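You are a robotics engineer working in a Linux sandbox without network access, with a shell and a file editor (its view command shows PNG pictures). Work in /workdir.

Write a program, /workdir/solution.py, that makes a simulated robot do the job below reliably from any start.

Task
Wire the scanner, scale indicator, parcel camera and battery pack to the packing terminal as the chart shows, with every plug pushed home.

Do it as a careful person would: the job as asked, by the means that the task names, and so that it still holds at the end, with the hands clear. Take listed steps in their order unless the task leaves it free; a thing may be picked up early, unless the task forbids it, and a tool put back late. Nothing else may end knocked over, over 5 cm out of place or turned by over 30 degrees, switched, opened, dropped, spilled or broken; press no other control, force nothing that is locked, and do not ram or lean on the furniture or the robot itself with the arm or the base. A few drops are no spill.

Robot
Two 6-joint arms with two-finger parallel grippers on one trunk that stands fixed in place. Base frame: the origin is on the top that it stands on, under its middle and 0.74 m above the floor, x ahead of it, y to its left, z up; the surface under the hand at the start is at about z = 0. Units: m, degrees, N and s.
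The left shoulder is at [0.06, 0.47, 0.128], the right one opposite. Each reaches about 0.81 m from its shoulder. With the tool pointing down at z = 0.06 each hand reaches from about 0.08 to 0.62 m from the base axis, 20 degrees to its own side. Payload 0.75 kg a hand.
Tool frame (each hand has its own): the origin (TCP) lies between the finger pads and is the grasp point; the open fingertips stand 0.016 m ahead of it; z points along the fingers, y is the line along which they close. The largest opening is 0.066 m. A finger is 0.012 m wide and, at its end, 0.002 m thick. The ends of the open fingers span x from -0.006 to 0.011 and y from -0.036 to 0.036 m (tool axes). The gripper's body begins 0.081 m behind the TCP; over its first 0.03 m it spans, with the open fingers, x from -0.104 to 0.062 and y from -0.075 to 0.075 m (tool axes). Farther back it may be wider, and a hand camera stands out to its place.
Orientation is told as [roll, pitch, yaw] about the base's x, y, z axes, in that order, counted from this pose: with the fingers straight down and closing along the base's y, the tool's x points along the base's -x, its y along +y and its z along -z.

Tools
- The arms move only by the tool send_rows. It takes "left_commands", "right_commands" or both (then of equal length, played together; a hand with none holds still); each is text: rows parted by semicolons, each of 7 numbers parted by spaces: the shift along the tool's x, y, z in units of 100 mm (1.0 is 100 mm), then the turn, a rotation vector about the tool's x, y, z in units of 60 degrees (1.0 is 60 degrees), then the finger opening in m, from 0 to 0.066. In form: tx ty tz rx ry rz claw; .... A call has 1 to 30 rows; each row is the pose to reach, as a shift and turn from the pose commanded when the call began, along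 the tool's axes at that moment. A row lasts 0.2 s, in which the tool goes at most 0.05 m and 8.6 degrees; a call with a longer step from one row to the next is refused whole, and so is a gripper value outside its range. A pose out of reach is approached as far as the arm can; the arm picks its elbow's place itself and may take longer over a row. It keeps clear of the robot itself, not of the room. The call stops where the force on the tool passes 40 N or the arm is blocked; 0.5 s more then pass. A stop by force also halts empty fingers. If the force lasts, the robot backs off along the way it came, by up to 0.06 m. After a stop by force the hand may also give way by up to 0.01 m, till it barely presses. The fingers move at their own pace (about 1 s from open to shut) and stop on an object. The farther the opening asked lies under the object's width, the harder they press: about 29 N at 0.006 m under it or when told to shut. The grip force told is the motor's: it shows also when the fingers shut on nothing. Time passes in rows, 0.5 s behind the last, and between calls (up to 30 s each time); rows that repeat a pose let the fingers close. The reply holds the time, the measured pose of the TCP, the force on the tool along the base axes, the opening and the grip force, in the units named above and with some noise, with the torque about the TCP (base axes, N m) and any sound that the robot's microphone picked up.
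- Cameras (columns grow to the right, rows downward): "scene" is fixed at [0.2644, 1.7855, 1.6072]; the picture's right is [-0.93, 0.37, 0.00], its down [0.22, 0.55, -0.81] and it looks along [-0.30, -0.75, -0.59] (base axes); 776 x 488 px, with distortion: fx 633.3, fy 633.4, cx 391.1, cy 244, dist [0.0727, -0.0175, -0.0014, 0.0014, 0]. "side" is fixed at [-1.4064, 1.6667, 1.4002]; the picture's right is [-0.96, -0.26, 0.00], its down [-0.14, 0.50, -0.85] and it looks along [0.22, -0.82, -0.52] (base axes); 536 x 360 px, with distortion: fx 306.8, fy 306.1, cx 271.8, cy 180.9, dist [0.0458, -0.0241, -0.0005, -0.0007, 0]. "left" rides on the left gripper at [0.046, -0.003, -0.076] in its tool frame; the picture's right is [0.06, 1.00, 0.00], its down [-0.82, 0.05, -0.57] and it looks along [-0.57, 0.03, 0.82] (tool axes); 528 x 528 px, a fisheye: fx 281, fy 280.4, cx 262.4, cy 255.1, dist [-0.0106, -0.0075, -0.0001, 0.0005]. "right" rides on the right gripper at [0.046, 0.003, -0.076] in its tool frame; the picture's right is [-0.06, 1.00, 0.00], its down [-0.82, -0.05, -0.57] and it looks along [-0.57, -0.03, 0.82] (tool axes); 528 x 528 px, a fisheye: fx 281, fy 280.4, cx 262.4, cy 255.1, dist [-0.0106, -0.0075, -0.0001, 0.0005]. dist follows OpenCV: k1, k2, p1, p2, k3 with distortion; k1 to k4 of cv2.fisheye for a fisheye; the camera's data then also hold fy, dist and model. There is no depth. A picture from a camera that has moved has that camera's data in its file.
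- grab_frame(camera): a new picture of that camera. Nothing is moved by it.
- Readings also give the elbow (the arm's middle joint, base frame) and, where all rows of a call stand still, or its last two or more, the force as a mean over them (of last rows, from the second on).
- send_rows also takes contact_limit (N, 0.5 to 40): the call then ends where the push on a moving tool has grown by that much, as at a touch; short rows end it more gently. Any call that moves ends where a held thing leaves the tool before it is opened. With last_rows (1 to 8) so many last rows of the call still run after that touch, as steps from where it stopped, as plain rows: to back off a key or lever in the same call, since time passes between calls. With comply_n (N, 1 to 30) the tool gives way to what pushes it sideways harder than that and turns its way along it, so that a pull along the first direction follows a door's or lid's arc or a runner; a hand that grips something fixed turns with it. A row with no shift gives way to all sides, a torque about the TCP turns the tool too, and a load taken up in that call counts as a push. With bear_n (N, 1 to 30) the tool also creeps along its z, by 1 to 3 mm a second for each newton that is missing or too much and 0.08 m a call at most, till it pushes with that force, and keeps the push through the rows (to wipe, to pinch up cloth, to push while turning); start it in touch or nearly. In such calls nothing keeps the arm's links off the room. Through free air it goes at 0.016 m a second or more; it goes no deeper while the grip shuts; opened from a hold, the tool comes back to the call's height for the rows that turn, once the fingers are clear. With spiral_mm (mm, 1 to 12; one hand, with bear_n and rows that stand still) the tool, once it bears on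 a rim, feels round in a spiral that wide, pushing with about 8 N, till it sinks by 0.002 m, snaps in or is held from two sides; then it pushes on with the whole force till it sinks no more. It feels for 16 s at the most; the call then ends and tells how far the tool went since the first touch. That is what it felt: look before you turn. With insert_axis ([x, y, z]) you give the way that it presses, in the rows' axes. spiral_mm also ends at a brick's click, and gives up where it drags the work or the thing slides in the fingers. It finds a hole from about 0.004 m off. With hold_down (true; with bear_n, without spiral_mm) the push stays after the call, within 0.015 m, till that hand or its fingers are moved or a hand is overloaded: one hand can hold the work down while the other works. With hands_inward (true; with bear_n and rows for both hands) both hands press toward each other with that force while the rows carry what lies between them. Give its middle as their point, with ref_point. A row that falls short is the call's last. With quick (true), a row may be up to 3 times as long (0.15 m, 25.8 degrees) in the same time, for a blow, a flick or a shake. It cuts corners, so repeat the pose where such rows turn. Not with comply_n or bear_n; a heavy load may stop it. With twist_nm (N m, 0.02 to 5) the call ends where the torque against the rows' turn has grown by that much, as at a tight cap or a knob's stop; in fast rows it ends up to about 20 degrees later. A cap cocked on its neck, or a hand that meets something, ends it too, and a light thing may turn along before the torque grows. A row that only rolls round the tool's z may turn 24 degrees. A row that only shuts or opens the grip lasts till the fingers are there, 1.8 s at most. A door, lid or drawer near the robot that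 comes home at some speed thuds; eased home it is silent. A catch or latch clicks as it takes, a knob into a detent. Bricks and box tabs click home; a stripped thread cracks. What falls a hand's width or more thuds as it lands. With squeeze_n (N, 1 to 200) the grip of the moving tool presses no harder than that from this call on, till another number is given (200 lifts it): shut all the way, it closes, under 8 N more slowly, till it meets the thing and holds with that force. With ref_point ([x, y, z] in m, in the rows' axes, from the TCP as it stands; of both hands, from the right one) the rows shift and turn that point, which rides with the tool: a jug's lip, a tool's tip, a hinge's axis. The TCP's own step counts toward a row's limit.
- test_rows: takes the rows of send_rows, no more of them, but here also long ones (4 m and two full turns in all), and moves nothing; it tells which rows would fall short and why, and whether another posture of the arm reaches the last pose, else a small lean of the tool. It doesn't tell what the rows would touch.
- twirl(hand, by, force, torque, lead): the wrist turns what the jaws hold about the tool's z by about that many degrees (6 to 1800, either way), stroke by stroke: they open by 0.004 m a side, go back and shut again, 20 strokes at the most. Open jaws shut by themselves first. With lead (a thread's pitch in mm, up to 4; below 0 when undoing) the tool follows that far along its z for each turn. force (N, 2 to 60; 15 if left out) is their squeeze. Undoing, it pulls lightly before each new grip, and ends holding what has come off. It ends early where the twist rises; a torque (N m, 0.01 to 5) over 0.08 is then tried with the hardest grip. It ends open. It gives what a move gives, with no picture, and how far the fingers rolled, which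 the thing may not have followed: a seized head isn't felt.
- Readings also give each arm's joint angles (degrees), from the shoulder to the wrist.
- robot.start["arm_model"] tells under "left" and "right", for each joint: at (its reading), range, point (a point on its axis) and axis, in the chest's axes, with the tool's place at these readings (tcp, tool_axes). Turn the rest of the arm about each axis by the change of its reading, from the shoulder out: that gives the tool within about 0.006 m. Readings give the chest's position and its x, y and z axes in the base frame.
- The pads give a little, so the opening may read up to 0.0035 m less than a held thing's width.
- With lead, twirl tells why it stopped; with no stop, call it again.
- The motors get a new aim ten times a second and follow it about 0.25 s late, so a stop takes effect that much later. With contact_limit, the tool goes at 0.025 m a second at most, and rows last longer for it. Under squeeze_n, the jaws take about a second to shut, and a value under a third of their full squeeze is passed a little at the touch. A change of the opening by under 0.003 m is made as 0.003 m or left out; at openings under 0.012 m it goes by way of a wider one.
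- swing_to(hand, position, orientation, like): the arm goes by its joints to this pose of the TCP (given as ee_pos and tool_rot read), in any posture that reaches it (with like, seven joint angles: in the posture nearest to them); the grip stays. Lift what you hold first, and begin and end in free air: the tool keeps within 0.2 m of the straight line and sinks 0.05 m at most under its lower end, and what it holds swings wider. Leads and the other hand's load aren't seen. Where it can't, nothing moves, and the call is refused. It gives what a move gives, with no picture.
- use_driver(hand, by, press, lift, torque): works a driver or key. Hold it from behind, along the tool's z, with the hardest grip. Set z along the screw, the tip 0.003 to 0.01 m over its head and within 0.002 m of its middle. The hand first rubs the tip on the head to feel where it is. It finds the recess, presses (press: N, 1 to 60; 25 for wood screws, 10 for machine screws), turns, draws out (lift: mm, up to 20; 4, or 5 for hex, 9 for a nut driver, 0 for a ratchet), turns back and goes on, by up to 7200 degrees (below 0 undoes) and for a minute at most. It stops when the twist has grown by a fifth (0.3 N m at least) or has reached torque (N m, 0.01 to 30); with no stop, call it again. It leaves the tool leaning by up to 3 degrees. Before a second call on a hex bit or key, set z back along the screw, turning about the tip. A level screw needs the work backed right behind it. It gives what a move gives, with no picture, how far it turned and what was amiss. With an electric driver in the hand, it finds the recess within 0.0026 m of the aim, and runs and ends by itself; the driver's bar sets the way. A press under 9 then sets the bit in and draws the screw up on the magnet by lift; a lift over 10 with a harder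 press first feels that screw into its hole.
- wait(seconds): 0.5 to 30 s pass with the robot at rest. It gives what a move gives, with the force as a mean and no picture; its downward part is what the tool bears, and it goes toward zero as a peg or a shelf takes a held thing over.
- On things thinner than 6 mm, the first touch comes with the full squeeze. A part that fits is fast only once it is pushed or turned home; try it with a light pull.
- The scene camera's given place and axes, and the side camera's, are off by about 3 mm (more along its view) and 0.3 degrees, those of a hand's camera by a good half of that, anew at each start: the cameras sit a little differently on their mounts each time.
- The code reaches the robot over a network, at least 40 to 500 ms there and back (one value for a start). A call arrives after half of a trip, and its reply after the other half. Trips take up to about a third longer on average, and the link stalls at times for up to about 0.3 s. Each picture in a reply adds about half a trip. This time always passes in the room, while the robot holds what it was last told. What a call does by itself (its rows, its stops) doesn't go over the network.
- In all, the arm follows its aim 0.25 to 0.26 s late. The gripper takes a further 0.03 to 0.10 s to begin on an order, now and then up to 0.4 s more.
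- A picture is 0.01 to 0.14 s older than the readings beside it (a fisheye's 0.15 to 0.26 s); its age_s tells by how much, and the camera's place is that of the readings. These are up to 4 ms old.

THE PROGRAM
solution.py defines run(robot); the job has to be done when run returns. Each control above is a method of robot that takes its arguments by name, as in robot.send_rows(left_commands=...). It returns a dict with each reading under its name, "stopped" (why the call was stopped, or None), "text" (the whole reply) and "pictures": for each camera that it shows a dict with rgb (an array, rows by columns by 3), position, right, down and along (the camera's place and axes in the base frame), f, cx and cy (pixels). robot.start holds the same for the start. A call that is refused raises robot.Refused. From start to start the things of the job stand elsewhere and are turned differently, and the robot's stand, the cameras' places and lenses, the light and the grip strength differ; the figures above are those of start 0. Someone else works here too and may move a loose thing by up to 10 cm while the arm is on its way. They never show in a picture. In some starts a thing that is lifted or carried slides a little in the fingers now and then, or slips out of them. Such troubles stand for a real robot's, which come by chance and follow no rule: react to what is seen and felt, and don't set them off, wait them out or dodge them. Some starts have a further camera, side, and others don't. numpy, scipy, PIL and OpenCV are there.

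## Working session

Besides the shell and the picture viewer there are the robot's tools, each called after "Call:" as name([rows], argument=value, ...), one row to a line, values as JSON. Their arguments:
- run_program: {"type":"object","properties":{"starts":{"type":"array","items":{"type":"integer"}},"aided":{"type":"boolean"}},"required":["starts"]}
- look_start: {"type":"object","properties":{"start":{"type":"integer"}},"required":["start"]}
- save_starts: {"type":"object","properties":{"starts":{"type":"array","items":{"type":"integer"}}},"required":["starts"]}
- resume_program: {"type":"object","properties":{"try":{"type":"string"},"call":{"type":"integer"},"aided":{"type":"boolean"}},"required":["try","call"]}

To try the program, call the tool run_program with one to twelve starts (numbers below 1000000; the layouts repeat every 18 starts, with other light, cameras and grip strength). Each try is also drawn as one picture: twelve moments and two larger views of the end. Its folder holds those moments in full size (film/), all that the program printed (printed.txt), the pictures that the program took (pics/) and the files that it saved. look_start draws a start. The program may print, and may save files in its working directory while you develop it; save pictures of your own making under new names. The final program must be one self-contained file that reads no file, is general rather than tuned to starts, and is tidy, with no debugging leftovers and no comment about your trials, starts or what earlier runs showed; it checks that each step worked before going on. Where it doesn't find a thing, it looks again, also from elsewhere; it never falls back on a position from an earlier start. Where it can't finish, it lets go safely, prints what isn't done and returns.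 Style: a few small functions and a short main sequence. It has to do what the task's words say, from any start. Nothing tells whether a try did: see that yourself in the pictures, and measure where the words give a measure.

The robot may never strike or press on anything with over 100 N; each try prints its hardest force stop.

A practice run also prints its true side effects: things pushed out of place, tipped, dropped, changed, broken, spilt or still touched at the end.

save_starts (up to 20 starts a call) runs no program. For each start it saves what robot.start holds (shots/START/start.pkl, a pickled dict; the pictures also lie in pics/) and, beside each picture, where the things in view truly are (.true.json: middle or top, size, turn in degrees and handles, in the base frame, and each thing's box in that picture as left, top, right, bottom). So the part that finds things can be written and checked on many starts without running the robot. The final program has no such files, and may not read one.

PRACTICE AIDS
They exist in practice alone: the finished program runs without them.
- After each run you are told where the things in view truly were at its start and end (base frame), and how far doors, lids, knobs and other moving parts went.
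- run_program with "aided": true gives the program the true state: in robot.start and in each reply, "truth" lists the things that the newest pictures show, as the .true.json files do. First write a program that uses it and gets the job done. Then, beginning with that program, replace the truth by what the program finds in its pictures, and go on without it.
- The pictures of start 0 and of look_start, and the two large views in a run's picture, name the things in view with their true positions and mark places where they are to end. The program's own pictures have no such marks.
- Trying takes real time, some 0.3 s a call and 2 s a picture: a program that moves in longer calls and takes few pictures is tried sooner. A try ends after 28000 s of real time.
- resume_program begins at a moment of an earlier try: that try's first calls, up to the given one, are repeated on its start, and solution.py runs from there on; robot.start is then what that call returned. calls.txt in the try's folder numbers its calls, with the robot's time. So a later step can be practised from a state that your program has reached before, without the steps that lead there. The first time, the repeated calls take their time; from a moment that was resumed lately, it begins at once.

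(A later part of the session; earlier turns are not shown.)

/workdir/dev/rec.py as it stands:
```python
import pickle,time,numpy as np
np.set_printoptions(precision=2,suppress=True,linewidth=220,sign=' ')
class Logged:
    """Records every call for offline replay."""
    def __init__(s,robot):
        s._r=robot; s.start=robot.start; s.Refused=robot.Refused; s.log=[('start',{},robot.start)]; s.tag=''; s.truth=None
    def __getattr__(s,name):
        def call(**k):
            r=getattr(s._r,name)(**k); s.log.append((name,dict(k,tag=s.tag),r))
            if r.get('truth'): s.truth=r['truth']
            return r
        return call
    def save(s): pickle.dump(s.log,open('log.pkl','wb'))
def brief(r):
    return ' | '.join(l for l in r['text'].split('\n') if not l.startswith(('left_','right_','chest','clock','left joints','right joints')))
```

```bash
cd /workdir; ls; ls dev runs; wc -l dev/*.py; cat solution.py; cat dev/core.py
```

```text
dev
pics
runs
shots
solution.py
start0
view
dev:
__pycache__
a1.py
a2.py
a3.py
a4.py
a5.py
a6.py
arm.py
b1.py
b2.py
ba.pkl
ba.py
ba2.pkl
colstat.py
core.py
crop.py
init.pkl
job.py
kin1.py
kp.py
kp2.py
kp3.py
lib.py
mont.py
montage0.py
plugs.py
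reach.py
rec.py
replay.py
row.py
sag.py
shape.py
tex.py
theld.py
tips.py
tips2.py
tplugs.py
truths.py

runs:
002_start0
003_start0
004_start0
005_start0
006_start0
007_start0
008_start0
   10 dev/a1.py
   20 dev/a2.py
   14 dev/a3.py
   23 dev/a4.py
   14 dev/a5.py
   14 dev/a6.py
  143 dev/arm.py
   10 dev/b1.py
   27 dev/b2.py
   40 dev/ba.py
   18 dev/colstat.py
  356 dev/core.py
    9 dev/crop.py
  233 dev/job.py
   30 dev/kin1.py
   18 dev/kp.py
   18 dev/kp2.py
   15 dev/kp3.py
   71 dev/lib.py
   13 dev/mont.py
   16 dev/montage0.py
  139 dev/plugs.py
   15 dev/reach.py
   15 dev/rec.py
   32 dev/replay.py
  104 dev/row.py
   23 dev/sag.py
   44 dev/shape.py
   23 dev/tex.py
   28 dev/theld.py
   12 dev/tips.py
   17 dev/tips2.py
   22 dev/tplugs.py
   10 dev/truths.py
 1596 total
import sys; sys.path.insert(0,'/workdir/dev')
from job import *
from rec import *
def run(robot):
    R=Logged(robot)
    try: Job(R).work()
    finally: R.save()
from functools import lru_cache

import cv2
import numpy as np
from scipy.spatial.transform import Rotation

MM, DEG = 0.001, np.pi / 180
DOWN = np.diag([-1.0, 1.0, -1.0])
SOCKET_Z = 32 * MM
LABELS = [  # text, y, z, letter height (mm), +1 for light print and -1 for dark
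    ("DATA", 264.3, 48.7, 8.65, -1), ("SCANNER", 264.8, 12.7, 8.47, -1),
    ("DATA", 164.6, 48.7, 8.65, -1), ("SCALE", 164.9, 12.75, 8.47, -1),
    ("SCALE", 75.0, 48.8, 8.25, 1), ("SCANNER", 25.0, 48.8, 5.61, 1),
    ("POWER", -25.1, 48.85, 7.43, 1), ("CAMERA", -74.8, 48.9, 6.42, 1),
    ("PACKING TERMINAL", -0.2, 12.75, 8.48, 1),
    ("DATA", -165.0, 48.75, 8.65, -1), ("CAMERA", -164.8, 12.8, 8.47, -1),
    ("OUTPUT", -264.7, 48.8, 6.84, 1), ("BATTERY", -265.0, 12.85, 8.7, 1)]
MOUTHS = [  # y, width, height (mm), round, rimmed
    (265, 13.2, 5.5, 0, 0), (165, 4.6, 4.6, 1, 0), (75, 5.4, 5.4, 1, 1), (25, 14.0, 6.5, 0, 1),
    (-25, 7.4, 7.4, 1, 1), (-75, 13.7, 10.0, 0, 1), (-165, 13.0, 9.3, 0, 0), (-265, 7.4, 7.4, 1, 1)]
GLYPHS = {  # advance, left and right end of the ink, where a capital is 1409 high
    "A": (1479, 51, 1425), "B": (1479, 137, 1386), "C": (1479, 84, 1423), "D": (1479, 137, 1393),
    "E": (1366, 137, 1286), "G": (1593, 84, 1467), "I": (569, 137, 432), "K": (1479, 137, 1460),
    "L": (1251, 137, 1188), "M": (1706, 137, 1569), "N": (1479, 137, 1341), "O": (1593, 84, 1507),
    "P": (1366, 137, 1296), "R": (1479, 137, 1437), "S": (1366, 59, 1286), "T": (1251, 23, 1229),
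    "U": (1479, 123, 1353), "W": (1933, 2, 1931), "Y": (1366, 35, 1333), " ": (569, 0, 0)}
KERNING = {"AT": -152, "TA": -152, "PA": -152, "RY": -76}
INK_STEP = 0.06 * MM


# ---------------------------------------------------------------- poses and cameras

def frame(position=(0, 0, 0), rotation=np.eye(3)):
    pose = np.eye(4)
    pose[:3, :3], pose[:3, 3] = rotation, position
    return pose


def inverse(pose):
    return frame(-pose[:3, :3].T @ pose[:3, 3], pose[:3, :3].T)


def turn(vector):
    return cv2.Rodrigues(np.asarray(vector, float))[0]


def step(twist):
    """The pose that a shift and a rotation vector lead to."""
    return frame(twist[:3], turn(twist[3:]))


def between(a, b):
    """Shift and rotation vector from pose a to pose b, in a's axes."""
    d = inverse(a) @ b
    return np.r_[d[:3, 3], Rotation.from_matrix(d[:3, :3]).as_rotvec()]


def apply(pose, points):
    return np.asarray(points) @ pose[:3, :3].T + pose[:3, 3]


def square(columns):
    u, _, vt = np.linalg.svd(np.transpose(columns))
    return u @ vt


def tool_pose(position, angles):
    return frame(position, Rotation.from_euler("xyz", angles, degrees=True).as_matrix() @ DOWN)


def slopes(function, x, delta=1e-6):
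    """A function's value and its Jacobian at x."""
    value = function(x)
    return value, np.array([(function(x + d) - value) / delta for d in np.eye(len(x)) * delta]).T


class View:
    """A fisheye picture of a hand camera; pose is where the camera is held to be."""

    def __init__(self, picture):
        self.rgb = picture["rgb"].astype(np.float32)
        self.grey = self.rgb.mean(2)
        self.focal = np.array([picture["f"], picture["fy"]])
        self.centre = np.array([picture["cx"], picture["cy"]])
        self.bend = np.r_[np.asarray(picture["dist"])[::-1], 1.0]
        self.pose = frame(picture["position"], square([picture[k] for k in ("right", "down", "along")]))

    def project(self, points, pose=None):
        pose = self.pose if pose is None else pose
        p = (np.asarray(points) - pose[:3, 3]) @ pose[:3, :3]
        radius = np.hypot(p[..., 0], p[..., 1]) + 1e-12
        angle = np.arctan2(radius, p[..., 2])
        scale = angle * np.polyval(self.bend, angle ** 2) / radius
        return p[..., :2] * scale[..., None] * self.focal + self.centre

    def shows(self, pixels):
        size = self.grey.shape[0]
        return ((np.linalg.norm(pixels - size / 2, axis=-1) < 0.53 * size)
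                & (pixels.min(-1) > 4) & (pixels.max(-1) < size - 5))

    @staticmethod
    def sample(image, pixels):
        return cv2.remap(image, pixels.astype(np.float32), None, cv2.INTER_CUBIC)


# ---------------------------------------------------------------- print on the device fronts

def letter_strokes(letter):
    sheet = np.zeros((400, 400), np.uint8)
    cv2.putText(sheet, letter, (40, 340), cv2.FONT_HERSHEY_SIMPLEX, 12, 255, 1)
    points = np.argwhere(sheet)[:, ::-1]
    return (points - (points.min(0) + points.max(0)) / 2) / np.maximum(np.ptp(points, axis=0), 1)


def draw_word(text, height):
    """A word in bold type, centred in its picture, and each letter's ends from that centre."""
    unit = height / 1409
    starts = np.cumsum([0] + [GLYPHS[c][0] + KERNING.get(text[i:i + 2], 0) for i, c in enumerate(text)])
    ends = np.array([np.add(GLYPHS[c][1:], x) for c, x in zip(text, starts)]) * unit
    ends -= (ends[0, 0] + ends[-1, 1]) / 2
    half = (np.array([ends[-1, 1], height / 2]) / INK_STEP + 100).astype(int)
    sheet = np.zeros(2 * half[::-1] + 1, np.float32)
    for letter, (left, right) in zip(text, ends):
        if letter != " ":
            size = [max(right - left - 295 * unit, 0), (1209 if letter in "CGOS" else 1169) * unit]
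            at = np.round((letter_strokes(letter) * size + [(left + right) / 2, 0]) / INK_STEP + half)
            sheet[at[:, 1].astype(int), at[:, 0].astype(int)] = 1
    pen = [int(width * unit / INK_STEP) | 1 for width in (290, 240)]
    return cv2.dilate(sheet, cv2.getStructuringElement(cv2.MORPH_ELLIPSE, pen)), ends


class Mark:
    """A patch of a device front whose place in the row's frame is known."""

    def __init__(self, ink, y, z, size, offset=0.0):
        self.ink, self.size, self.offset = ink, np.array(size), offset
        self.point = np.array([0, y - offset, z])

    @lru_cache(None)
    def template(self, grain):
        width, height = (self.size / grain).astype(int) | 1
        across, down = np.meshgrid(np.arange(width) - width // 2, np.arange(height) - height // 2)
        at = np.dstack([across * grain + self.offset, down * grain]) / INK_STEP
        soft = cv2.GaussianBlur(self.ink, (0, 0), 0.9 * grain / INK_STEP)
        return View.sample(soft, at + np.array(self.ink.shape[::-1]) // 2)

    def find(self, view, reach, least):
        """The pixel at which the mark shows within reach of its expected place, or None."""
        pixels = view.project(self.point + np.array([[0, 0, 0], [0, MM, 0], [0, 0, MM]]))
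        seen_grain = MM / np.sqrt(abs(np.linalg.det(pixels[1:] - pixels[0])) + 1e-9)
        if not view.shows(pixels[0]) or seen_grain > 1.6 * MM:
            return None
        grain = (0.3 if seen_grain < 0.42 * MM else 0.5 if seen_grain < 0.8 * MM else 0.8) * MM
        template, spare = self.template(grain), int(reach / grain) + 2
        front = front_picture(view, self.point, np.array(template.shape) // 2 + spare, grain)
        score, shift = summit(cv2.matchTemplate(front, template, cv2.TM_CCOEFF_NORMED))
        return view.project(self.point - np.r_[0, shift] * grain) if score > least else None


@lru_cache(None)
def marks(whole_words):
    """The labels as whole words, or in pairs of letters together with the sockets' mouths."""
    found = []
    for text, y, z, height, sign in LABELS:
        ink, ends = draw_word(text, height * MM)
        for part in np.array_split(ends, 1 if whole_words else len(text) // 2):
            left, right = part[0, 0], part[-1, 1]
            size = (right - left + 2 * MM, (height + 4) * MM)
            found.append(Mark(ink * sign, y * MM, z * MM, size, (left + right) / 2))
    across, down = np.meshgrid(*[np.arange(-250, 251) * INK_STEP / MM] * 2)
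    for y, width, height, is_round, rimmed in [] if whole_words else MOUTHS:
        out = (np.hypot(across, down) - width / 2 if is_round
               else np.maximum(abs(across) - width / 2, abs(down) - height / 2))
        ink = (abs(out) < 0.4) * 1.0 if rimmed else (out < 0) * -1.0
        found.append(Mark(ink.astype(np.float32), y * MM, SOCKET_Z, ((width + 5) * MM, (height + 5) * MM)))
    return found


def front_picture(view, middle, half, grain):
    """The plane of the device fronts seen square on, half = (rows, columns) round its middle."""
    across, down = np.meshgrid(np.arange(-half[1], half[1] + 1), np.arange(-half[0], half[0] + 1))
    return view.sample(view.grey, view.project(middle - np.dstack([0 * down, across, down]) * grain))


def summit(scores):
    """The best score and its place from the map's middle, to a fraction of a cell."""
    _, best, _, (i, j) = cv2.minMaxLoc(scores)
    if not (0 < i < scores.shape[1] - 1 and 0 < j < scores.shape[0] - 1):
        return 0.0, np.zeros(2)
    fraction = [(a - c) / (2 * (a - 2 * b + c) - 1e-9) for a, b, c in (scores[j, i - 1:i + 2], scores[j - 1:j + 2, i])]
    return best, np.add([i, j], fraction) - np.array(scores.shape[::-1]) // 2


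def fit_camera(view, prior, spread, pairs, noise):
    """Fits the view's pose to (point, pixel) pairs; gives its covariance and the pairs that agree."""
    points, pixels = (np.array(side) for side in zip(*pairs))
    twist, belief = between(prior, view.pose), np.linalg.inv(spread)
    for scale in np.geomspace(8, 2 * noise, 9):
        miss, jacobian = slopes(lambda t: (view.project(points, prior @ step(t)) - pixels).ravel(), twist)
        distance = np.hypot(miss[::2], miss[1::2])
        weight = np.repeat((2 / scale) ** 2 / (1 + (distance / scale) ** 2) ** 2, 2)
        information = belief + (jacobian.T * weight) @ jacobian
        twist = twist - np.linalg.solve(information, jacobian.T @ (weight * miss) + belief @ twist)
    view.pose = prior @ step(twist)
    return np.linalg.inv(information), int((distance < 4 * noise).sum())


def register(view, spread):
    """Corrects the view's pose by the print that it shows; gives the covariance and the marks used."""
    prior, left, agreed = view.pose, spread, 0
    doubt = 3 * np.sqrt(np.trace(spread[:3, :3]) + 0.02 * np.trace(spread[3:, 3:]))
    stages = [(True, min(doubt, 25 * MM), 0.55, 1.0)] if doubt > 8 * MM else []
    for whole_words, reach, least, noise in stages + [(False, 5 * MM, 0.75, 0.4), (False, 1.5 * MM, 0.78, 0.2)]:
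        pairs = [(mark.point, mark.find(view, reach, least)) for mark in marks(whole_words)]
        pairs = [pair for pair in pairs if pair[1] is not None]
        left, agreed = fit_camera(view, prior, spread, pairs, noise) if pairs else (spread, 0)
    if agreed < 3:
        view.pose, left, agreed = prior, spread, 0
    return left, agreed


# ---------------------------------------------------------------- arm geometry and calibration

class Chain:
    """Kinematics of one arm in the base frame, with joint angles in radians."""

    def __init__(self, model, chest):
        self.used = [i for i, axis in enumerate(model["axis"]) if any(axis)]
        axes = np.array(model["axis"])[self.used]
        self.axes = axes / np.linalg.norm(axes, axis=1)[:, None]
        self.points = np.array(model["point"])[self.used] + chest
        self.zero = np.array(model["at"])[self.used] * DEG
        self.limits = np.array(model["range"])[self.used].T * DEG
        self.home = frame(np.add(model["tcp"], chest), square(model["tool_axes"]))

    def links(self, joints):
        poses = [np.eye(4)]
        for axis, point, angle in zip(self.axes, self.points, joints - self.zero):
            rotation = turn(axis * angle)
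            poses.append(poses[-1] @ frame(point - rotation @ point, rotation))
        return np.array(poses[1:])

    def forward(self, joints):
        return self.links(joints)[-1] @ self.home

    def jacobian(self, joints, point=(0, 0, 0)):
        """Motion of a point of the tool for each joint: shift and turn in the base's axes."""
        links = self.links(joints)
        axes = np.einsum("jab,jb->ja", links[:, :3, :3], self.axes)
        pivots = np.einsum("jab,jb->ja", links[:, :3, :3], self.points) + links[:, :3, 3]
        return np.hstack([np.cross(axes, apply(links[-1] @ self.home, point) - pivots), axes]).T

    def solve(self, goal, joints):
        """The joints nearest to the given ones that reach the goal, and whether they do."""
        weights = np.array([1, 1, 1, 0.1, 0.1, 0.1])
        for _ in range(40):
            pose = self.forward(joints)
            miss = (between(pose, goal).reshape(2, 3) @ pose[:3, :3].T).ravel() * weights
            if abs(miss).max() < 2e-6:
                break
            jacobian = self.jacobian(joints) * weights[:, None]
            change = np.linalg.solve(jacobian.T @ jacobian + 1e-5 * np.eye(6), jacobian.T @ miss)
            joints = joints + change / max(1, abs(change).max() / 0.3)
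        return joints, abs(miss).max() < 0.2 * MM

    def match(self, pose, joints):
        """The coarsely read joints, refined by the finely read pose."""
        weights = np.array([1, 1, 1, 0.1, 0.1, 0.1]) / (0.1 * MM)
        now = self.forward(joints)
        miss = (between(now, pose).reshape(2, 3) @ now[:3, :3].T).ravel() * weights
        jacobian = self.jacobian(joints) * weights[:, None]
        return joints + np.linalg.solve(jacobian.T @ jacobian + np.eye(6) / (0.1 * DEG) ** 2, jacobian.T @ miss)


class Calibration:
    """Kalman filter for the row's place and for how far each arm truly is from its readings."""

    ROW = [15 * MM, 15 * MM, 3 * DEG]
    ARM = np.r_[[1.3 * DEG] * 6, 1.5 * DEG, 2 * DEG, [1.0 * MM] * 3, [0.2 * DEG] * 3, [1.5 * MM] * 3]
    PLAY = np.r_[[0.4 * MM] * 3, [0.2 * DEG] * 3]

    def __init__(self):
        spread = np.r_[self.ROW, self.ARM, self.PLAY, self.ARM, self.PLAY]
        self.state, self.covariance = np.zeros(len(spread)), np.diag(spread ** 2)
        size = len(self.ARM) + len(self.PLAY)
        self.slots = {hand: np.r_[0:3, 3 + i * size:3 + (i + 1) * size] for i, hand in enumerate(("left", "right"))}

    def row(self):
        return step(np.r_[self.state[:2], 0, 0, 0, self.state[2]])

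    def tool(self, arm, joints, values=None):
        """The tool's true pose in the row's frame at these joint readings."""
        v = self.state[self.slots[arm.hand]] if values is None else values
        true = joints + v[3:9]
        true[1:3] += v[9:11] * arm.chain.jacobian(joints)[2, 1:3]
        row = step(np.r_[v[:2], 0, 0, 0, v[2]] - np.r_[v[17:20], 0, 0, 0])
        return inverse(row) @ arm.chain.forward(true) @ step(v[20:26])

    def mount(self, arm, values=None):
        v = self.state[self.slots[arm.hand]] if values is None else values
        return arm.mount @ step(v[11:17])

    def loosen(self, arm, travel):
        """The unmodelled part of the error changes as the arm moves."""
        play, kept = self.slots[arm.hand][-6:], np.exp(-0.05 - travel / (60 * MM))
        self.state[play] *= kept
        self.covariance[play] *= kept
        self.covariance[:, play] *= kept
        self.covariance[play, play] += (1 - kept ** 2) * self.PLAY ** 2

    def expect(self, arm):
        slots = self.slots[arm.hand]

        def camera(values):
            return self.tool(arm, arm.joints, values) @ self.mount(arm, values)

        pose = camera(self.state[slots])
        gain = np.zeros((6, len(self.state)))
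        gain[:, slots] = slopes(lambda values: between(pose, camera(values)), self.state[slots])[1]
        return pose, gain, gain @ self.covariance @ gain.T

    def update(self, arm, view):
        """Places the view in the row's frame and learns from it; gives the marks that it showed."""
        view.pose, gain, spread = self.expect(arm)
        prior = view.pose
        left, agreed = register(view, spread)
        blend = self.covariance @ gain.T @ np.linalg.inv(spread)
        self.state += blend @ between(prior, view.pose)
        self.covariance -= blend @ (spread - left) @ blend.T
        return agreed


def row_guesses(view):
    """Places (x, y) of the row in the base frame at which single labels show in the view, best first."""
    grain, guesses = 1.0 * MM, []
    camera = view.pose[:3, 3]
    for x in camera[0] + np.geomspace(0.1, 0.45, 22):
        middle = np.array([x, camera[1], SOCKET_Z])
        front = front_picture(view, middle, (60, 300), grain)
        for mark in marks(True):
            score, (across, down) = summit(cv2.matchTemplate(front, mark.template(grain), cv2.TM_CCOEFF_NORMED))
            if score > 0.55 and abs(middle[2] - down * grain - mark.point[2]) < 25 * MM:
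                guesses.append((score, x, middle[1] - across * grain - mark.point[1]))
    return [guess[1:] for guess in sorted(guesses, reverse=True)]


def find_row(calibration, arm, view):
    """Sets the row's place to the guess that most of the print agrees with; tells if that is enough."""
    tried = []
    for guess in row_guesses(view):
        if len(tried) < 12 and all(np.hypot(*np.subtract(guess, other)) > 20 * MM for _, other in tried):
            calibration.state[:2] = guess
            view.pose, _, spread = calibration.expect(arm)
            tried.append((register(view, spread)[1], guess))
    agreed, calibration.state[:2] = max(tried, default=(0, (0, 0)))
    return agreed >= 9 and calibration.update(arm, view) >= 9
```

```bash
cd /workdir; cat dev/plugs.py dev/arm.py
```

```text
from core import *
from collections import namedtuple
from itertools import product
# ---------------------------------------------------------------- plugs in pictures

Lead = namedtuple("Lead", "name half tip sockets hue contrast")
LEADS = [  # half the plug's body, its tip's length, y of the device's and the terminal's socket, colour
    Lead("yellow", (15 * MM, 9 * MM, 6 * MM), 9 * MM, (265 * MM, 25 * MM), (0.5, -0.92), (0.4, 0.6, -1.0)),
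    Lead("white", (15 * MM, 6 * MM, 6 * MM), 14 * MM, (165 * MM, 75 * MM), (0.3, 0.11), (1.0, -0.3, 0.0)),
    Lead("blue", (15 * MM, 9 * MM, 7 * MM), 13 * MM, (-165 * MM, -75 * MM), (-0.2, 0.7), (-0.3, -0.7, 1.0)),
    Lead("red", (15 * MM, 6.5 * MM, 6.5 * MM), 10 * MM, (-265 * MM, -25 * MM), (1.35, 0.06), (1.0, -0.6, -0.4))]
ROUNDING = 2 * MM
RELIEF = np.array([[-15, 4.0], [-25, 2.8]]) * MM  # place along the plug and radius, at both ends


class Colours:
    """A view's colours against the table's, and which lead each pixel may belong to."""

    def __init__(self, view):
        self.view = view
        grid = np.mgrid[-0.3:-0.01:0.01, -0.4:0.4:0.01, 0:1].reshape(3, -1).T
        pixels = view.project(grid)
        table = view.sample(view.rgb, pixels[view.shows(pixels)][None])[0]
        green = table[table[:, 1] > 1.2 * table[:, 0] + 3]
        self.ratio = view.rgb / np.median(green if len(green) > 30 else table, axis=0).astype(np.float32)
        soft = np.log(cv2.GaussianBlur(self.ratio, (0, 0), 0.8) + 0.03)
        hue = soft[..., ::2] - soft[..., 1:2]
        distances = [np.linalg.norm(hue - lead.hue, axis=2) for lead in LEADS]
        nearest, bright = np.argmin(distances, axis=0), soft.max(2)
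        self.masks = {}
        for i, lead in enumerate(LEADS):
            telling = bright > 0.3 if lead.name == "white" else (distances[i] < np.linalg.norm(hue, axis=2)) & (bright > -0.5)
            self.masks[lead] = ((nearest == i) & telling).astype(np.uint8)

    @lru_cache(8)
    def contrast(self, lead):
        return cv2.GaussianBlur(self.ratio @ np.float32(lead.contrast), (0, 0), 0.6)


def unit(vectors):
    return vectors / (np.linalg.norm(vectors, axis=-1, keepdims=True) + 1e-12)


def outline(lead, eye):
    """Points on the plug's outline as seen from eye, with outward normals, all in the plug's frame."""
    core, centres, normals = np.array(lead.half) - ROUNDING, [], []
    for axis, first, second in product(range(3), (-1, 1), (-1, 1)):
        middle, along = core * np.roll([0, first, second], axis), np.eye(3)[axis]
        facing = np.delete((eye - middle) * middle, axis) > 0
        if facing[0] != facing[1]:
            normal = unit(np.cross(along, eye - middle))
            for share in np.linspace(-0.9, 0.9, 11 if axis == 0 else 7):
                centres.append(middle + share * core * along)
                normals.append(normal * np.sign(normal @ middle))
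    for angle in np.arange(10, 360, 20) * DEG:
        normal = turn(unit(eye) * angle) @ unit(np.cross(eye, [1, 0, 0]))
        centres.append(core * np.sign(normal))
        normals.append(unit(normal - unit(eye - centres[-1]) * (normal @ unit(eye - centres[-1]))))
    normals = np.array(normals)
    points = centres + ROUNDING * normals
    places = np.linspace(*RELIEF[:, 0], 8)
    tail, radii = np.outer(places, [1, 0, 0]), np.interp(-places, -RELIEF[:, 0], RELIEF[:, 1])[:, None]
    clear = np.all(np.linalg.norm(np.cross(unit(points - eye), (tail - eye)[:, None]), axis=2) > radii + 0.6 * MM, axis=0)
    sides = np.repeat(np.outer([-1, 1], unit(np.cross([1, 0, 0], eye))), 6, axis=0)
    flanks = np.tile(tail[1:-1], (2, 1)) + np.tile(radii[1:-1], (2, 1)) * sides
    spans = np.sort((np.outer([-1, 1], np.add(lead.half, 0.6 * MM))[:, None] - eye) / (flanks - eye + 1e-9), axis=0)
    free = spans[0].max(1) > spans[1].min(1)
    return np.vstack([points[clear], flanks[free]]), np.vstack([normals[clear], sides[free]])


def edges(colours, lead, pose, reach):
    """Outline points, their directions in the picture, the edge's pixels and whether one was found."""
    view = colours.view
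    points, normals = outline(lead, apply(inverse(pose), view.pose[:3, 3]))
    pixels = view.project(apply(pose, points))
    outward = unit(view.project(apply(pose, points + 0.2 * MM * normals)) - pixels)
    offsets = np.arange(-reach - 3, reach + 3.1, 0.5)
    profile = view.sample(colours.contrast(lead), pixels[:, None] + offsets[:, None] * outward[:, None])
    fall = profile[:, 5:-7] - profile[:, 7:-5]
    beyond = np.maximum(profile[:, 12:] - sum(lead.contrast), 0)
    merit = (fall - 0.3 * beyond) * np.exp(-0.5 * (offsets[6:-6] / reach) ** 2)
    peak = np.zeros(fall.shape, bool)
    peak[:, 1:-1] = (fall[:, 1:-1] >= fall[:, :-2]) & (fall[:, 1:-1] > fall[:, 2:])
    rows, best = np.arange(len(points)), np.where(peak, merit, -9)[:, 1:-1].argmax(1) + 1
    a, b, c = (fall[rows, best + i] for i in (-1, 0, 1))
    shift = 0.2 + offsets[6:-6][best] + 0.25 * np.clip((a - c) / (a - 2 * b + c - 1e-9), -1, 1)
    found = peak[rows, best] & (merit[rows, best] > 0.04) & view.shows(pixels)
    return points, outward, pixels + shift[:, None] * outward, found


def fit_plug(colours, lead, prior, spread, reaches=(8, 5, 3, 2)):
    """The plug's pose that fits its outline best, and the share of the outline that agrees."""
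    view, twist, belief = colours.view, np.zeros(6), np.diag(np.asarray(spread) ** -2.0)
    for reach in reaches:
        points, outward, pixels, found = edges(colours, lead, prior @ step(twist), reach)
        for scale in (reach / 2, reach / 3, reach / 4):
            miss, jacobian = slopes(lambda t: ((view.project(apply(prior @ step(t), points)) - pixels) * outward).sum(1), twist)
            weight = found * (1.5 / scale) ** 2 / (1 + (miss / scale) ** 2) ** 2
            twist = twist - np.linalg.solve(belief + (jacobian.T * weight) @ jacobian, jacobian.T @ (weight * miss) + belief @ twist)
    return prior @ step(twist), float(np.mean(found & (abs(miss) < 0.8)))


def lying(lead, x, y, heading, on_edge=False):
    return frame([x, y, lead.half[1 if on_edge else 2]], turn([0, 0, heading]) @ turn([on_edge * np.pi / 2, 0, 0]))


def thick_spots(colours, lead):
    """Places over the table where the lead's colour is too wide to be its cable."""
    view = colours.view
    grid = np.mgrid[-0.42:-0.008:0.002, -0.55:0.55:0.002, 0:1][..., 0].transpose(1, 2, 0) + [0, 0, lead.half[2]]
    pixels, distance = view.project(grid), np.linalg.norm(grid - view.pose[:3, 3], axis=2)
    width = view.sample(cv2.distanceTransform(colours.masks[lead], cv2.DIST_L2, 5), pixels) * distance / view.focal[0]
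    width = cv2.GaussianBlur(width * view.shows(pixels) * (distance < 0.42), (0, 0), 1.5)
    spots = (width == cv2.dilate(width, np.ones((17, 17)))) & (width > 3.2 * MM) & (width < 14 * MM)
    return grid[spots][np.argsort(-width[spots])][:6]


def rough_pose(colours, lead, spot):
    """The lying pose round the spot at which the lead's colour fills the body and not its surroundings."""
    view, (length, width, height) = colours.view, lead.half
    body = np.array(list(product(np.linspace(-0.85, 0.85, 6), (-0.7, 0, 0.7), (-0.7, 0.8)))) * lead.half
    tail = np.outer([-20 * MM, -23 * MM, -26 * MM, -30 * MM], [1, 0, 0])
    round_it = np.array([(x, s * (width + 5 * MM), 0) for x in np.linspace(-25, 20, 8) * MM for s in (-1, 1)]
                        + [(length + d * MM, y * width, height) for d in (4, 8) for y in (-0.6, 0, 0.6)])
    weights = np.r_[[1 / len(body)] * len(body), [0.3 / len(tail)] * len(tail), [-0.7 / len(round_it)] * len(round_it)]
    poses = [lying(lead, *spot[:2], heading) @ frame([x * MM, y * MM, 0])
             for heading in np.arange(0, 360, 10) * DEG for x in range(-9, 10, 3) for y in (-2, 0, 2)]
    points = np.vstack([body, tail, round_it])
    mask = cv2.GaussianBlur(np.float32(colours.masks[lead]), (0, 0), 1.0)
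    return poses[(view.sample(mask, view.project([apply(pose, points) for pose in poses])) @ weights).argmax()]


ON_TABLE = np.r_[5 * MM, 5 * MM, 0.7 * MM, 1.5 * DEG, 1.5 * DEG, 15 * DEG]


def lying_plugs(colours, lead):
    """Pose and agreement of each plug of this lead that the view shows on the table, best first."""
    fits = [fit_plug(colours, lead, rough_pose(colours, lead, spot), ON_TABLE) for spot in thick_spots(colours, lead)]
    return sorted(fits, key=lambda fit: -fit[1])
from plugs import *
# ---------------------------------------------------------------- moving an arm

OPEN = 66 * MM
STIFFNESS = np.array([90, 260, 250, 75, 85, 50.0])  # N m for each radian that a joint is off its command


class Trouble(Exception):
    """A step did not work and has to be tried anew."""


def path_between(start, goal, stride):
    twist = between(start, goal)
    count = int(np.ceil(max(np.linalg.norm(twist[:3]) / stride, np.linalg.norm(twist[3:]) / (5 * DEG), 1)))
    return [start @ step(twist * i / count) for i in range(1, count + 1)]


class Arm:
    """One soft arm, steered by its tool's true pose in the row's frame."""

    def __init__(self, robot, hand, calibration):
        start = robot.start
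        self.robot, self.hand, self.calibration = robot, hand, calibration
        self.chain = Chain(start["arm_model"][hand], start["chest position"])
        self.seen = tool_pose(start[hand + "_ee_pos"], start[hand + "_tool_rot"])
        self.mount = inverse(self.seen) @ View(start["pictures"][hand]).pose
        self.slack, self.opening, self.centre = np.zeros(6), OPEN, 0.0
        self.read(start)
        self.command = self.joints

    def read(self, reply):
        before, self.seen = self.seen, tool_pose(reply[self.hand + "_ee_pos"], reply[self.hand + "_tool_rot"])
        self.joints = self.chain.match(self.seen, np.array(reply[self.hand + "_joint angles"])[self.chain.used] * DEG)
        self.width, self.force = reply[self.hand + "_width"], np.array(reply[self.hand + "_ft_force"])
        moved = between(before, self.seen)
        self.calibration.loosen(self, np.linalg.norm(moved[:3]) + 0.1 * np.linalg.norm(moved[3:]))

    def pose(self):
        return self.calibration.tool(self, self.joints)

    def camera(self):
        return self.calibration.mount(self)

    def picture(self):
        return View(self.robot.grab_frame(camera=self.hand)["pictures"][self.hand])

    def look(self):
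        view = self.picture()
        view.marks = self.calibration.update(self, view)
        return view

    def joints_for(self, goal, joints=None):
        """The readings at which the tool truly is at the goal, or None where it is out of reach."""
        if joints is None:
            out = apply(self.calibration.row(), goal[:3, 3]) - self.chain.points[0]
            joints = np.array([-np.arctan2(out[1], out[0]), 0.2, 1.7, 0, 1.0, -np.arctan2(out[1], out[0])])
        for _ in range(3):
            aim = self.chain.forward(joints) @ inverse(self.calibration.tool(self, joints)) @ goal
            joints, reached = self.chain.solve(aim, joints)
        low, high = self.chain.limits
        return joints if reached and np.all((low + 2 * DEG < joints) & (joints < high - 2 * DEG)) else None

    def strain(self, goal):
        """How awkward the goal is: 0 well within reach, 1 at a limit, near the shoulder or with a straight wrist."""
        joints = self.joints_for(goal)
        if joints is None:
            return np.inf
        low, high = self.chain.limits
        wrist = apply(self.chain.links(joints)[4], self.chain.points[4]) - self.chain.points[0]
        room = [np.minimum(joints - low, high - joints).min() / (12 * DEG) - 0.3, joints[2] / (30 * DEG) - 0.4,
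                joints[4] / (16 * DEG) - 0.3, (np.hypot(*wrist[:2]) - 0.11) / 0.04]
        return max(1 - min(room), 0)

    def give(self, joints):
        """How far each joint sags under its command, and how far its friction lets it lag."""
        levers = self.chain.jacobian(joints)[2] * [0, 1, 1, 0, 0, 0]
        wrist = self.chain.jacobian(joints, (0, 0, -0.12))[2] * [0, 0, 0, 1, 1, 0]
        sag = levers * [0, 2.4, 1.7, 0, 0, 0] + 8 * wrist
        return sag * DEG, (np.array([0.2, 0.25, 0.38, 0.2, 0.15, 0.22]) + abs(levers) * [0, 0.65, 0, 0, 0, 0]) * DEG

    def send(self, commands, **options):
        """Plays these joint commands as rows, and lets the arm come to rest."""
        now = self.chain.forward(self.command)
        twists = [between(now, self.chain.forward(command)) for command in commands + commands[-1:]]
        rows = [np.r_[twist[:3] / 0.1, twist[3:] / (60 * DEG), self.opening] for twist in twists]
        text = ";".join(" ".join(f"{value:.6f}" for value in row) for row in rows)
        reply = self.robot.send_rows(**{self.hand + "_commands": text}, **options)
        self.read(reply)
        self.command = commands[-1]
        if reply["stopped"] or "out of reach" in reply["text"]:
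            self.command, self.slack = self.joints, -self.give(self.joints)[0]
            raise Trouble(f"the {self.hand} arm stopped: {reply['stopped'] or 'out of reach'}")
        return reply

    def follow(self, stations, **options):
        """Leads the joints through these readings, allowing for sag and friction."""
        joints, commands = self.joints, []
        self.command = joints + self.give(joints)[0] + self.slack
        for station in stations:
            sag, friction = self.give(station)
            self.slack = np.where(abs(station - joints) > 0.02 * DEG, np.sign(station - joints) * friction, self.slack)
            commands.append(station + sag + self.slack)
            joints = station
        return self.send(commands, **options)

    def move(self, *goals, stride=25 * MM, **options):
        stations, pose = [self.joints], self.pose()
        for goal in goals:
            for pose in path_between(pose, goal, stride):
                stations.append(self.joints_for(pose, stations[-1]))
                if stations[-1] is None:
                    raise Trouble(f"the {self.hand} hand can't get there")
        for first in range(1, len(stations), 28):
            self.follow(stations[first:first + 28], **options)

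    def swing(self, pose, like=None):
        """Goes by the joints to a pose of the base frame."""
        angles = Rotation.from_matrix(pose[:3, :3] @ DOWN).as_euler("xyz", degrees=True)
        posture = {} if like is None else {"like": np.insert(like / DEG, 2, 0).tolist()}
        self.read(self.robot.swing_to(hand=self.hand, position=pose[:3, 3].tolist(), orientation=angles.tolist(), **posture))
        self.command, (sag, friction) = self.chain.solve(pose, self.joints)[0], self.give(self.joints)
        self.slack = np.clip(self.command - self.joints - sag, -friction, friction)

    def grip(self, opening, **options):
        self.opening = opening
        return self.send([self.command], **options)

    def settle(self, goal, point=(0, 0, 0), near=0.5 * MM):
        """Nudges the joints till the given point of the tool is near its place at the goal."""
        for _ in range(6):
            miss = between(self.pose() @ frame(point), goal @ frame(point))
            if np.linalg.norm(miss[:3]) < near and np.linalg.norm(miss[3:]) < 1.2 * DEG:
                break
            self.move(goal, stride=5 * MM)

    def press(self, goal, point, force):
        """Commands the goal, and on top of it what makes the point of the tool push into the row with the force."""
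        station, inward = self.joints_for(goal, self.joints), self.calibration.row()[:3, 0]
        jacobian, (sag, friction) = self.chain.jacobian(station, point), self.give(station)
        way = np.linalg.solve(jacobian.T @ jacobian + 1e-4 * np.eye(6), jacobian[:3].T @ inward)
        self.slack = friction * np.tanh(way) * (force > 0)
        command = station + sag + self.slack + jacobian[:3].T @ inward * force / STIFFNESS
        return self.send([self.command + (command - self.command) * share for share in (1 / 3, 2 / 3, 1)])
```

```bash
cd /workdir; cat dev/job.py dev/rec.py
```

```text
from arm import *
from rec import brief
# ---------------------------------------------------------------- the job

def show(p): return f"{p[:3,3]/MM} {Rotation.from_matrix(p[:3,:3]).as_euler('xyz',degrees=True)}"

IN_HAND = np.r_[3 * MM, 2 * MM, 3 * MM, 0.5 * DEG, 8 * DEG, 0.5 * DEG]
FIXTURES = np.array([  # boxes that the hands keep off: x from, y from, y to, z to (mm)
    (0, -305, 305, 64), (3, 232, 298, 130), (15, 128, 202, 100), (8, -190, -140, 125)]) * MM


def heading(pose):
    return np.arctan2(pose[1, 0], pose[0, 0])


def flat(lead, pose):
    return lying(lead, pose[0, 3], pose[1, 3], heading(pose))


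def seat(lead, socket, out=0.0):
    """The plug's pose in the socket, or that far out of it."""
    return frame([-lead.half[0] - out, socket, SOCKET_Z])


def grasp_on(pitch, along):
    """The tool's pose on a plug, with the middle of the fingers' end edge just under its axis."""
    return tool_pose([along, 0, -0.5 * MM], [0, -pitch, 0]) @ frame([-3 * MM, 0, -16 * MM])


@lru_cache(None)
def hand_points(opening):
    fingers = [(x, side * (opening / 2 / MM + thick), z) for side in (-1, 1) for z, xs, thicks in (
        (16, (-2, 8), (2,)), (0, (-9, 11), (1, 8)), (-20, (-17, 0, 15), (3, 16)), (-40, (-25, 0, 20), (5, 23)),
        (-55, (-31, 0, 29), (6, 25))) for x in xs for thick in thicks]
    rail = product((-38, 28), np.linspace(-78, 78, 9), (-72, -100))
    housings = [(x, y, z) for x, z in ((-97, -89), (-62, -108), (-122, -118), (50, -72), (60, -86)) for y in (-22, 0, 22)]
    return np.array(fingers + list(rail) + housings) * MM


def clearance(tool, opening, taken):
    """The least distance of the hand from the devices and from the plugs in their sockets."""
    boxes = [((x, left, -1), (1, right, z)) for x, left, right, z in FIXTURES]
    boxes += [((-60 * MM, y - 9 * MM, 22 * MM), (0, y + 9 * MM, 39 * MM)) for y in taken]
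    low, high = np.array(boxes).transpose(1, 0, 2)[:, :, None]
    points = apply(tool, hand_points(opening))
    return np.linalg.norm(np.maximum(np.maximum(low - points, points - high), 0), axis=2).min()


class Job:
    def __init__(self, robot):
        self.robot, self.calibration = robot, Calibration()
        self.arms = [Arm(robot, hand, self.calibration) for hand in ("left", "right")]
        self.loose = {lead: [] for lead in LEADS}
        self.taken, self.active = set(), None

    def park(self, arm):
        side = np.sign(arm.chain.points[0, 1])
        arm.opening = OPEN
        arm.swing(tool_pose([0.30, 0.38 * side, 0.25], [0, -10, -10 * side]), np.array([20 * side, -10, 100, 0, 80, 10 * side]) * DEG)

    def go(self, arm, goal):
        """Brings an empty hand to the goal from above, with the other one out of the way."""
        if self.active is not arm:
            if self.active:
                self.rise(self.active, 0.14)
                self.park(self.active)
            self.active = arm
            joints = arm.joints_for(frame([0, 0, max(0.15 - goal[2, 3], 0)]) @ goal)
            arm.swing(arm.chain.forward(joints), joints)
        now = arm.pose()
        if np.linalg.norm((goal - now)[:2, 3]) > 30 * MM:
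            height = max(0.08, min(now[2, 3], goal[2, 3]))
            raised = [frame([min(-0.07 - pose[0, 3], 0), 0, max(height - pose[2, 3], 0)]) @ pose for pose in (now, goal)]
            arm.move(*raised, goal)
        else:
            arm.move(goal)

    def rise(self, arm, height):
        now = arm.pose()
        arm.move(frame([min(-0.07 - now[0, 3], 0), 0, max(height - now[2, 3], 0)]) @ now)

    def locate_row(self):
        for arm in self.arms:
            self.park(arm)
        arm = self.active = self.arms[0]
        for x, y, pitch in ((0.29, 0.16, 30), (0.31, 0.06, 30), (0.33, 0.26, 25), (0.35, 0.16, 30), (0.25, 0.1, 35)):
            arm.swing(tool_pose([x, y, 0.13], [0, -pitch, 0]))
            arm.grip(OPEN)
            if find_row(self.calibration, arm, arm.picture()):
                return True
        return False

    def note(self, view):
        """Brings the places of the loose plugs up to date."""
        colours = Colours(view)
        for lead in LEADS:
            for pose, share in lying_plugs(colours, lead)[::-1]:
                if share > 0.7 and np.linalg.norm((pose - view.pose)[:3, 3]) < 0.33 and pose[0, 3] < -8 * MM:
                    self.loose[lead] = [pose] + [other for other in self.loose[lead] if np.linalg.norm((other - pose)[:2, 3]) > 15 * MM]
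        return colours

    def wanted(self, lead):
        return [socket for socket in lead.sockets if socket not in self.taken]

    def view_of(self, x, y, height=0.11):
        """An arm and a pose from which it sees this part of the table."""
        choices = [(arm, tool_pose([x - 0.01, y, height], [0, -pitch, yaw])) for arm in self.arms for pitch in (15, 25) for yaw in (0, -20, 20)]
        return min(choices, key=lambda c: c[0].strain(c[1]) + 0.2 * (c[0] is not self.active) + 0.1 * abs(heading(c[1] @ frame(rotation=DOWN))))

    def survey(self, leads):
        for lead in leads:
            self.loose[lead] = []
        centre = np.mean([lead.sockets for lead in leads])
        places = [(-0.11, y) for y in ((0.26, 0.12, -0.02, -0.16, -0.30) if len(leads) > 1 else centre + np.array([0, 0.1, -0.1]))]
        places += [(x, y) for x in (-0.08, -0.2) for y in sorted(np.arange(-0.36, 0.37, 0.09), key=lambda y: abs(y - centre))]
        for x, y in places:
            arm, pose = self.view_of(x, y)
            if arm.strain(pose) < 1:
                arm.opening = OPEN
                self.go(arm, pose)
                self.note(arm.look())
                print("survey", arm.hand, x, y, {l.name: [p[:2, 3].round(3).tolist() for p in v] for l, v in self.loose.items()})
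            if all(len(self.loose[lead]) >= len(self.wanted(lead)) for lead in leads):
                return

    def ways(self, lead, plug, goal):
        """Cost, arm and grasp for taking the plug to the goal, the best first."""
        found = []
        for arm, pitch in product(self.arms, (25, 20, 30, 15, 35)):
            grasp = grasp_on(pitch, 1 * MM)
            strain = max(arm.strain(pose @ grasp) for pose in (plug, goal))
            room = clearance(plug @ grasp, 2 * lead.half[1] + 14 * MM, self.taken)
            if strain < 1 and room > 2 * MM:
                found.append((strain + abs(pitch - 25) / 40 + max(1 - room / (10 * MM), 0) + 0.1 * (arm is not self.active), arm, grasp))
        return sorted(found, key=lambda way: way[0])

    def held(self, arm, lead, hold):
        """The held plug's pose in the tool's frame, measured anew."""
        view = arm.look()
        tool = view.pose @ inverse(arm.camera())
        squared = frame(hold[:3, 3], DOWN @ turn([0, np.arcsin(hold[2, 0]), 0]))
        pose, share = fit_plug(Colours(view), lead, tool @ squared, IN_HAND, (10, 6, 4, 3, 2))
        hold = inverse(tool) @ pose
        print("  held", show(inverse(hold) @ frame([.003, 0, .016], DOWN)), round(share, 2), "plug", show(pose), view.marks, arm.width)
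        if share < 0.6 or abs(arm.width - 2 * lead.half[1] + 1 * MM) > 2 * MM:
            raise Trouble(f"the {lead.name} plug isn't held well")
        return hold

    def pick(self, arm, lead, plug, grasp):
        def goal(height):
            return frame([0, 0, height]) @ flat(lead, plug) @ grasp @ frame([0, -arm.centre, 0])

        arm.opening = 2 * lead.half[1] + 14 * MM
        self.go(arm, goal(35 * MM))
        for height in (12 * MM, 0):
            plug, share = fit_plug(Colours(arm.look()), lead, plug, ON_TABLE, (12, 8, 5, 3, 2))
            print("  lying", show(plug), round(share, 2))
            if share < 0.6:
                raise Trouble(f"the {lead.name} plug isn't where it was")
            arm.move(goal(height), stride=8 * MM)
        arm.settle(goal(0), near=0.8 * MM)
        arm.grip(0)
        hold = self.held(arm, lead, inverse(arm.pose()) @ plug)
        arm.centre = hold[1, 3]
        return hold

    def carry(self, arm, hold, goal):
        now = arm.pose() @ hold
        raised = [frame([min(-0.06 - pose[0, 3], 0), 0, 0.055 - pose[2, 3]]) @ pose for pose in (now, goal)]
        lifted = frame([0, 0, 12 * MM]) @ now
        arm.move(*[pose @ inverse(hold) for pose in [lifted] + raised + [goal]], stride=15 * MM)

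    def plug_in(self, arm, lead, hold, socket):
        self.carry(arm, hold, seat(lead, socket, lead.tip + 15 * MM))
        for out in (4 * MM, 2.5 * MM, 2.5 * MM):
            hold = self.held(arm, lead, hold)
            tip = apply(hold, [lead.half[0] + lead.tip, 0, 0])
            arm.settle(seat(lead, socket, lead.tip + out) @ inverse(hold), tip, 0.4 * MM)
        def out(): return -lead.half[0] - (arm.pose() @ hold)[0, 3]
        arm.move(seat(lead, socket, lead.tip - 3 * MM) @ inverse(hold), stride=2 * MM)
        print("  entered", show(arm.pose() @ hold), out(), arm.force)
        for force in (3, 6, 9, 12, 15, 18, 21, 24, 26, 28):
            reply = arm.press(seat(lead, socket, max(out() - 1 * MM, 0)) @ inverse(hold), tip, force)
            print("  press", force, show(arm.pose() @ hold), arm.force, brief(reply))
            if "snap" in reply["text"] or np.linalg.norm(arm.force) > 36:
                break
        arm.press(arm.pose(), tip, 0)
        print("  eased", arm.force)
        hold = self.held(arm, lead, hold)
        self.taken.add(socket)
        self.release(arm, lead)

    def release(self, arm, lead):
        arm.grip(2 * lead.half[1] + 14 * MM)
        arm.move(frame([-15 * MM, 0, 35 * MM]) @ arm.pose(), stride=12 * MM)

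    def lay(self, arm, lead, hold, goal):
        self.carry(arm, hold, frame([0, 0, 10 * MM]) @ goal)
        hold = self.held(arm, lead, hold)
        arm.move(frame([0, 0, 0.5 * MM]) @ goal @ inverse(hold), stride=5 * MM)
        self.release(arm, lead)
        self.loose[lead].append(goal)

    def wire(self, lead):
        while self.wanted(lead):
            if len(self.loose[lead]) != len(self.wanted(lead)):
                self.survey([lead])
            plugs = sorted(self.loose[lead], key=lambda p: p[1, 3])
            pairs = sorted(zip(plugs, sorted(self.wanted(lead))), key=lambda pair: abs(pair[0][1, 3] - pair[1]))
            plug, socket = pairs[0]
            print(lead.name, show(plug), socket, self.robot.log[-1][2].get("clock"), len(self.robot.log))
            ways = self.ways(lead, plug, seat(lead, socket))
            self.loose[lead] = [p for p in self.loose[lead] if p is not plug]
            if ways:
                cost, arm, grasp = ways[0]
                print("  way", cost, arm.hand, show(grasp))
                self.plug_in(arm, lead, self.pick(arm, lead, plug, grasp), socket)
                self.loose[lead] = []
            else:
                spot = lying(lead, -0.12, -self.calibration.row()[1, 3], 0)
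                cost, arm, grasp = self.ways(lead, plug, spot)[0]
                print("  relay", cost, arm.hand, show(grasp))
                self.lay(arm, lead, self.pick(arm, lead, plug, grasp), spot)

    def work(self):
        assert self.locate_row()
        print("row", self.calibration.state[:3])
        self.survey(LEADS)
        for i in (1, 0, 2, 3):
            self.wire(LEADS[i])
        self.rise(self.active, 0.14)
        self.active.look()
        self.park(self.active)
import pickle,time,numpy as np
np.set_printoptions(precision=2,suppress=True,linewidth=220,sign=' ')
class Logged:
    """Records every call for offline replay."""
    def __init__(s,robot):
        s._r=robot; s.start=robot.start; s.Refused=robot.Refused; s.log=[('start',{},robot.start)]; s.tag=''; s.truth=None
    def __getattr__(s,name):
        def call(**k):
            r=getattr(s._r,name)(**k); s.log.append((name,dict(k,tag=s.tag),r))
            if r.get('truth'): s.truth=r['truth']
            return r
        return call
    def save(s): pickle.dump(s.log,open('log.pkl','wb'))
def brief(r):
    return ' | '.join(l for l in r['text'].split('\n') if not l.startswith(('left_','right_','chest','clock','left joints','right joints')))
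```

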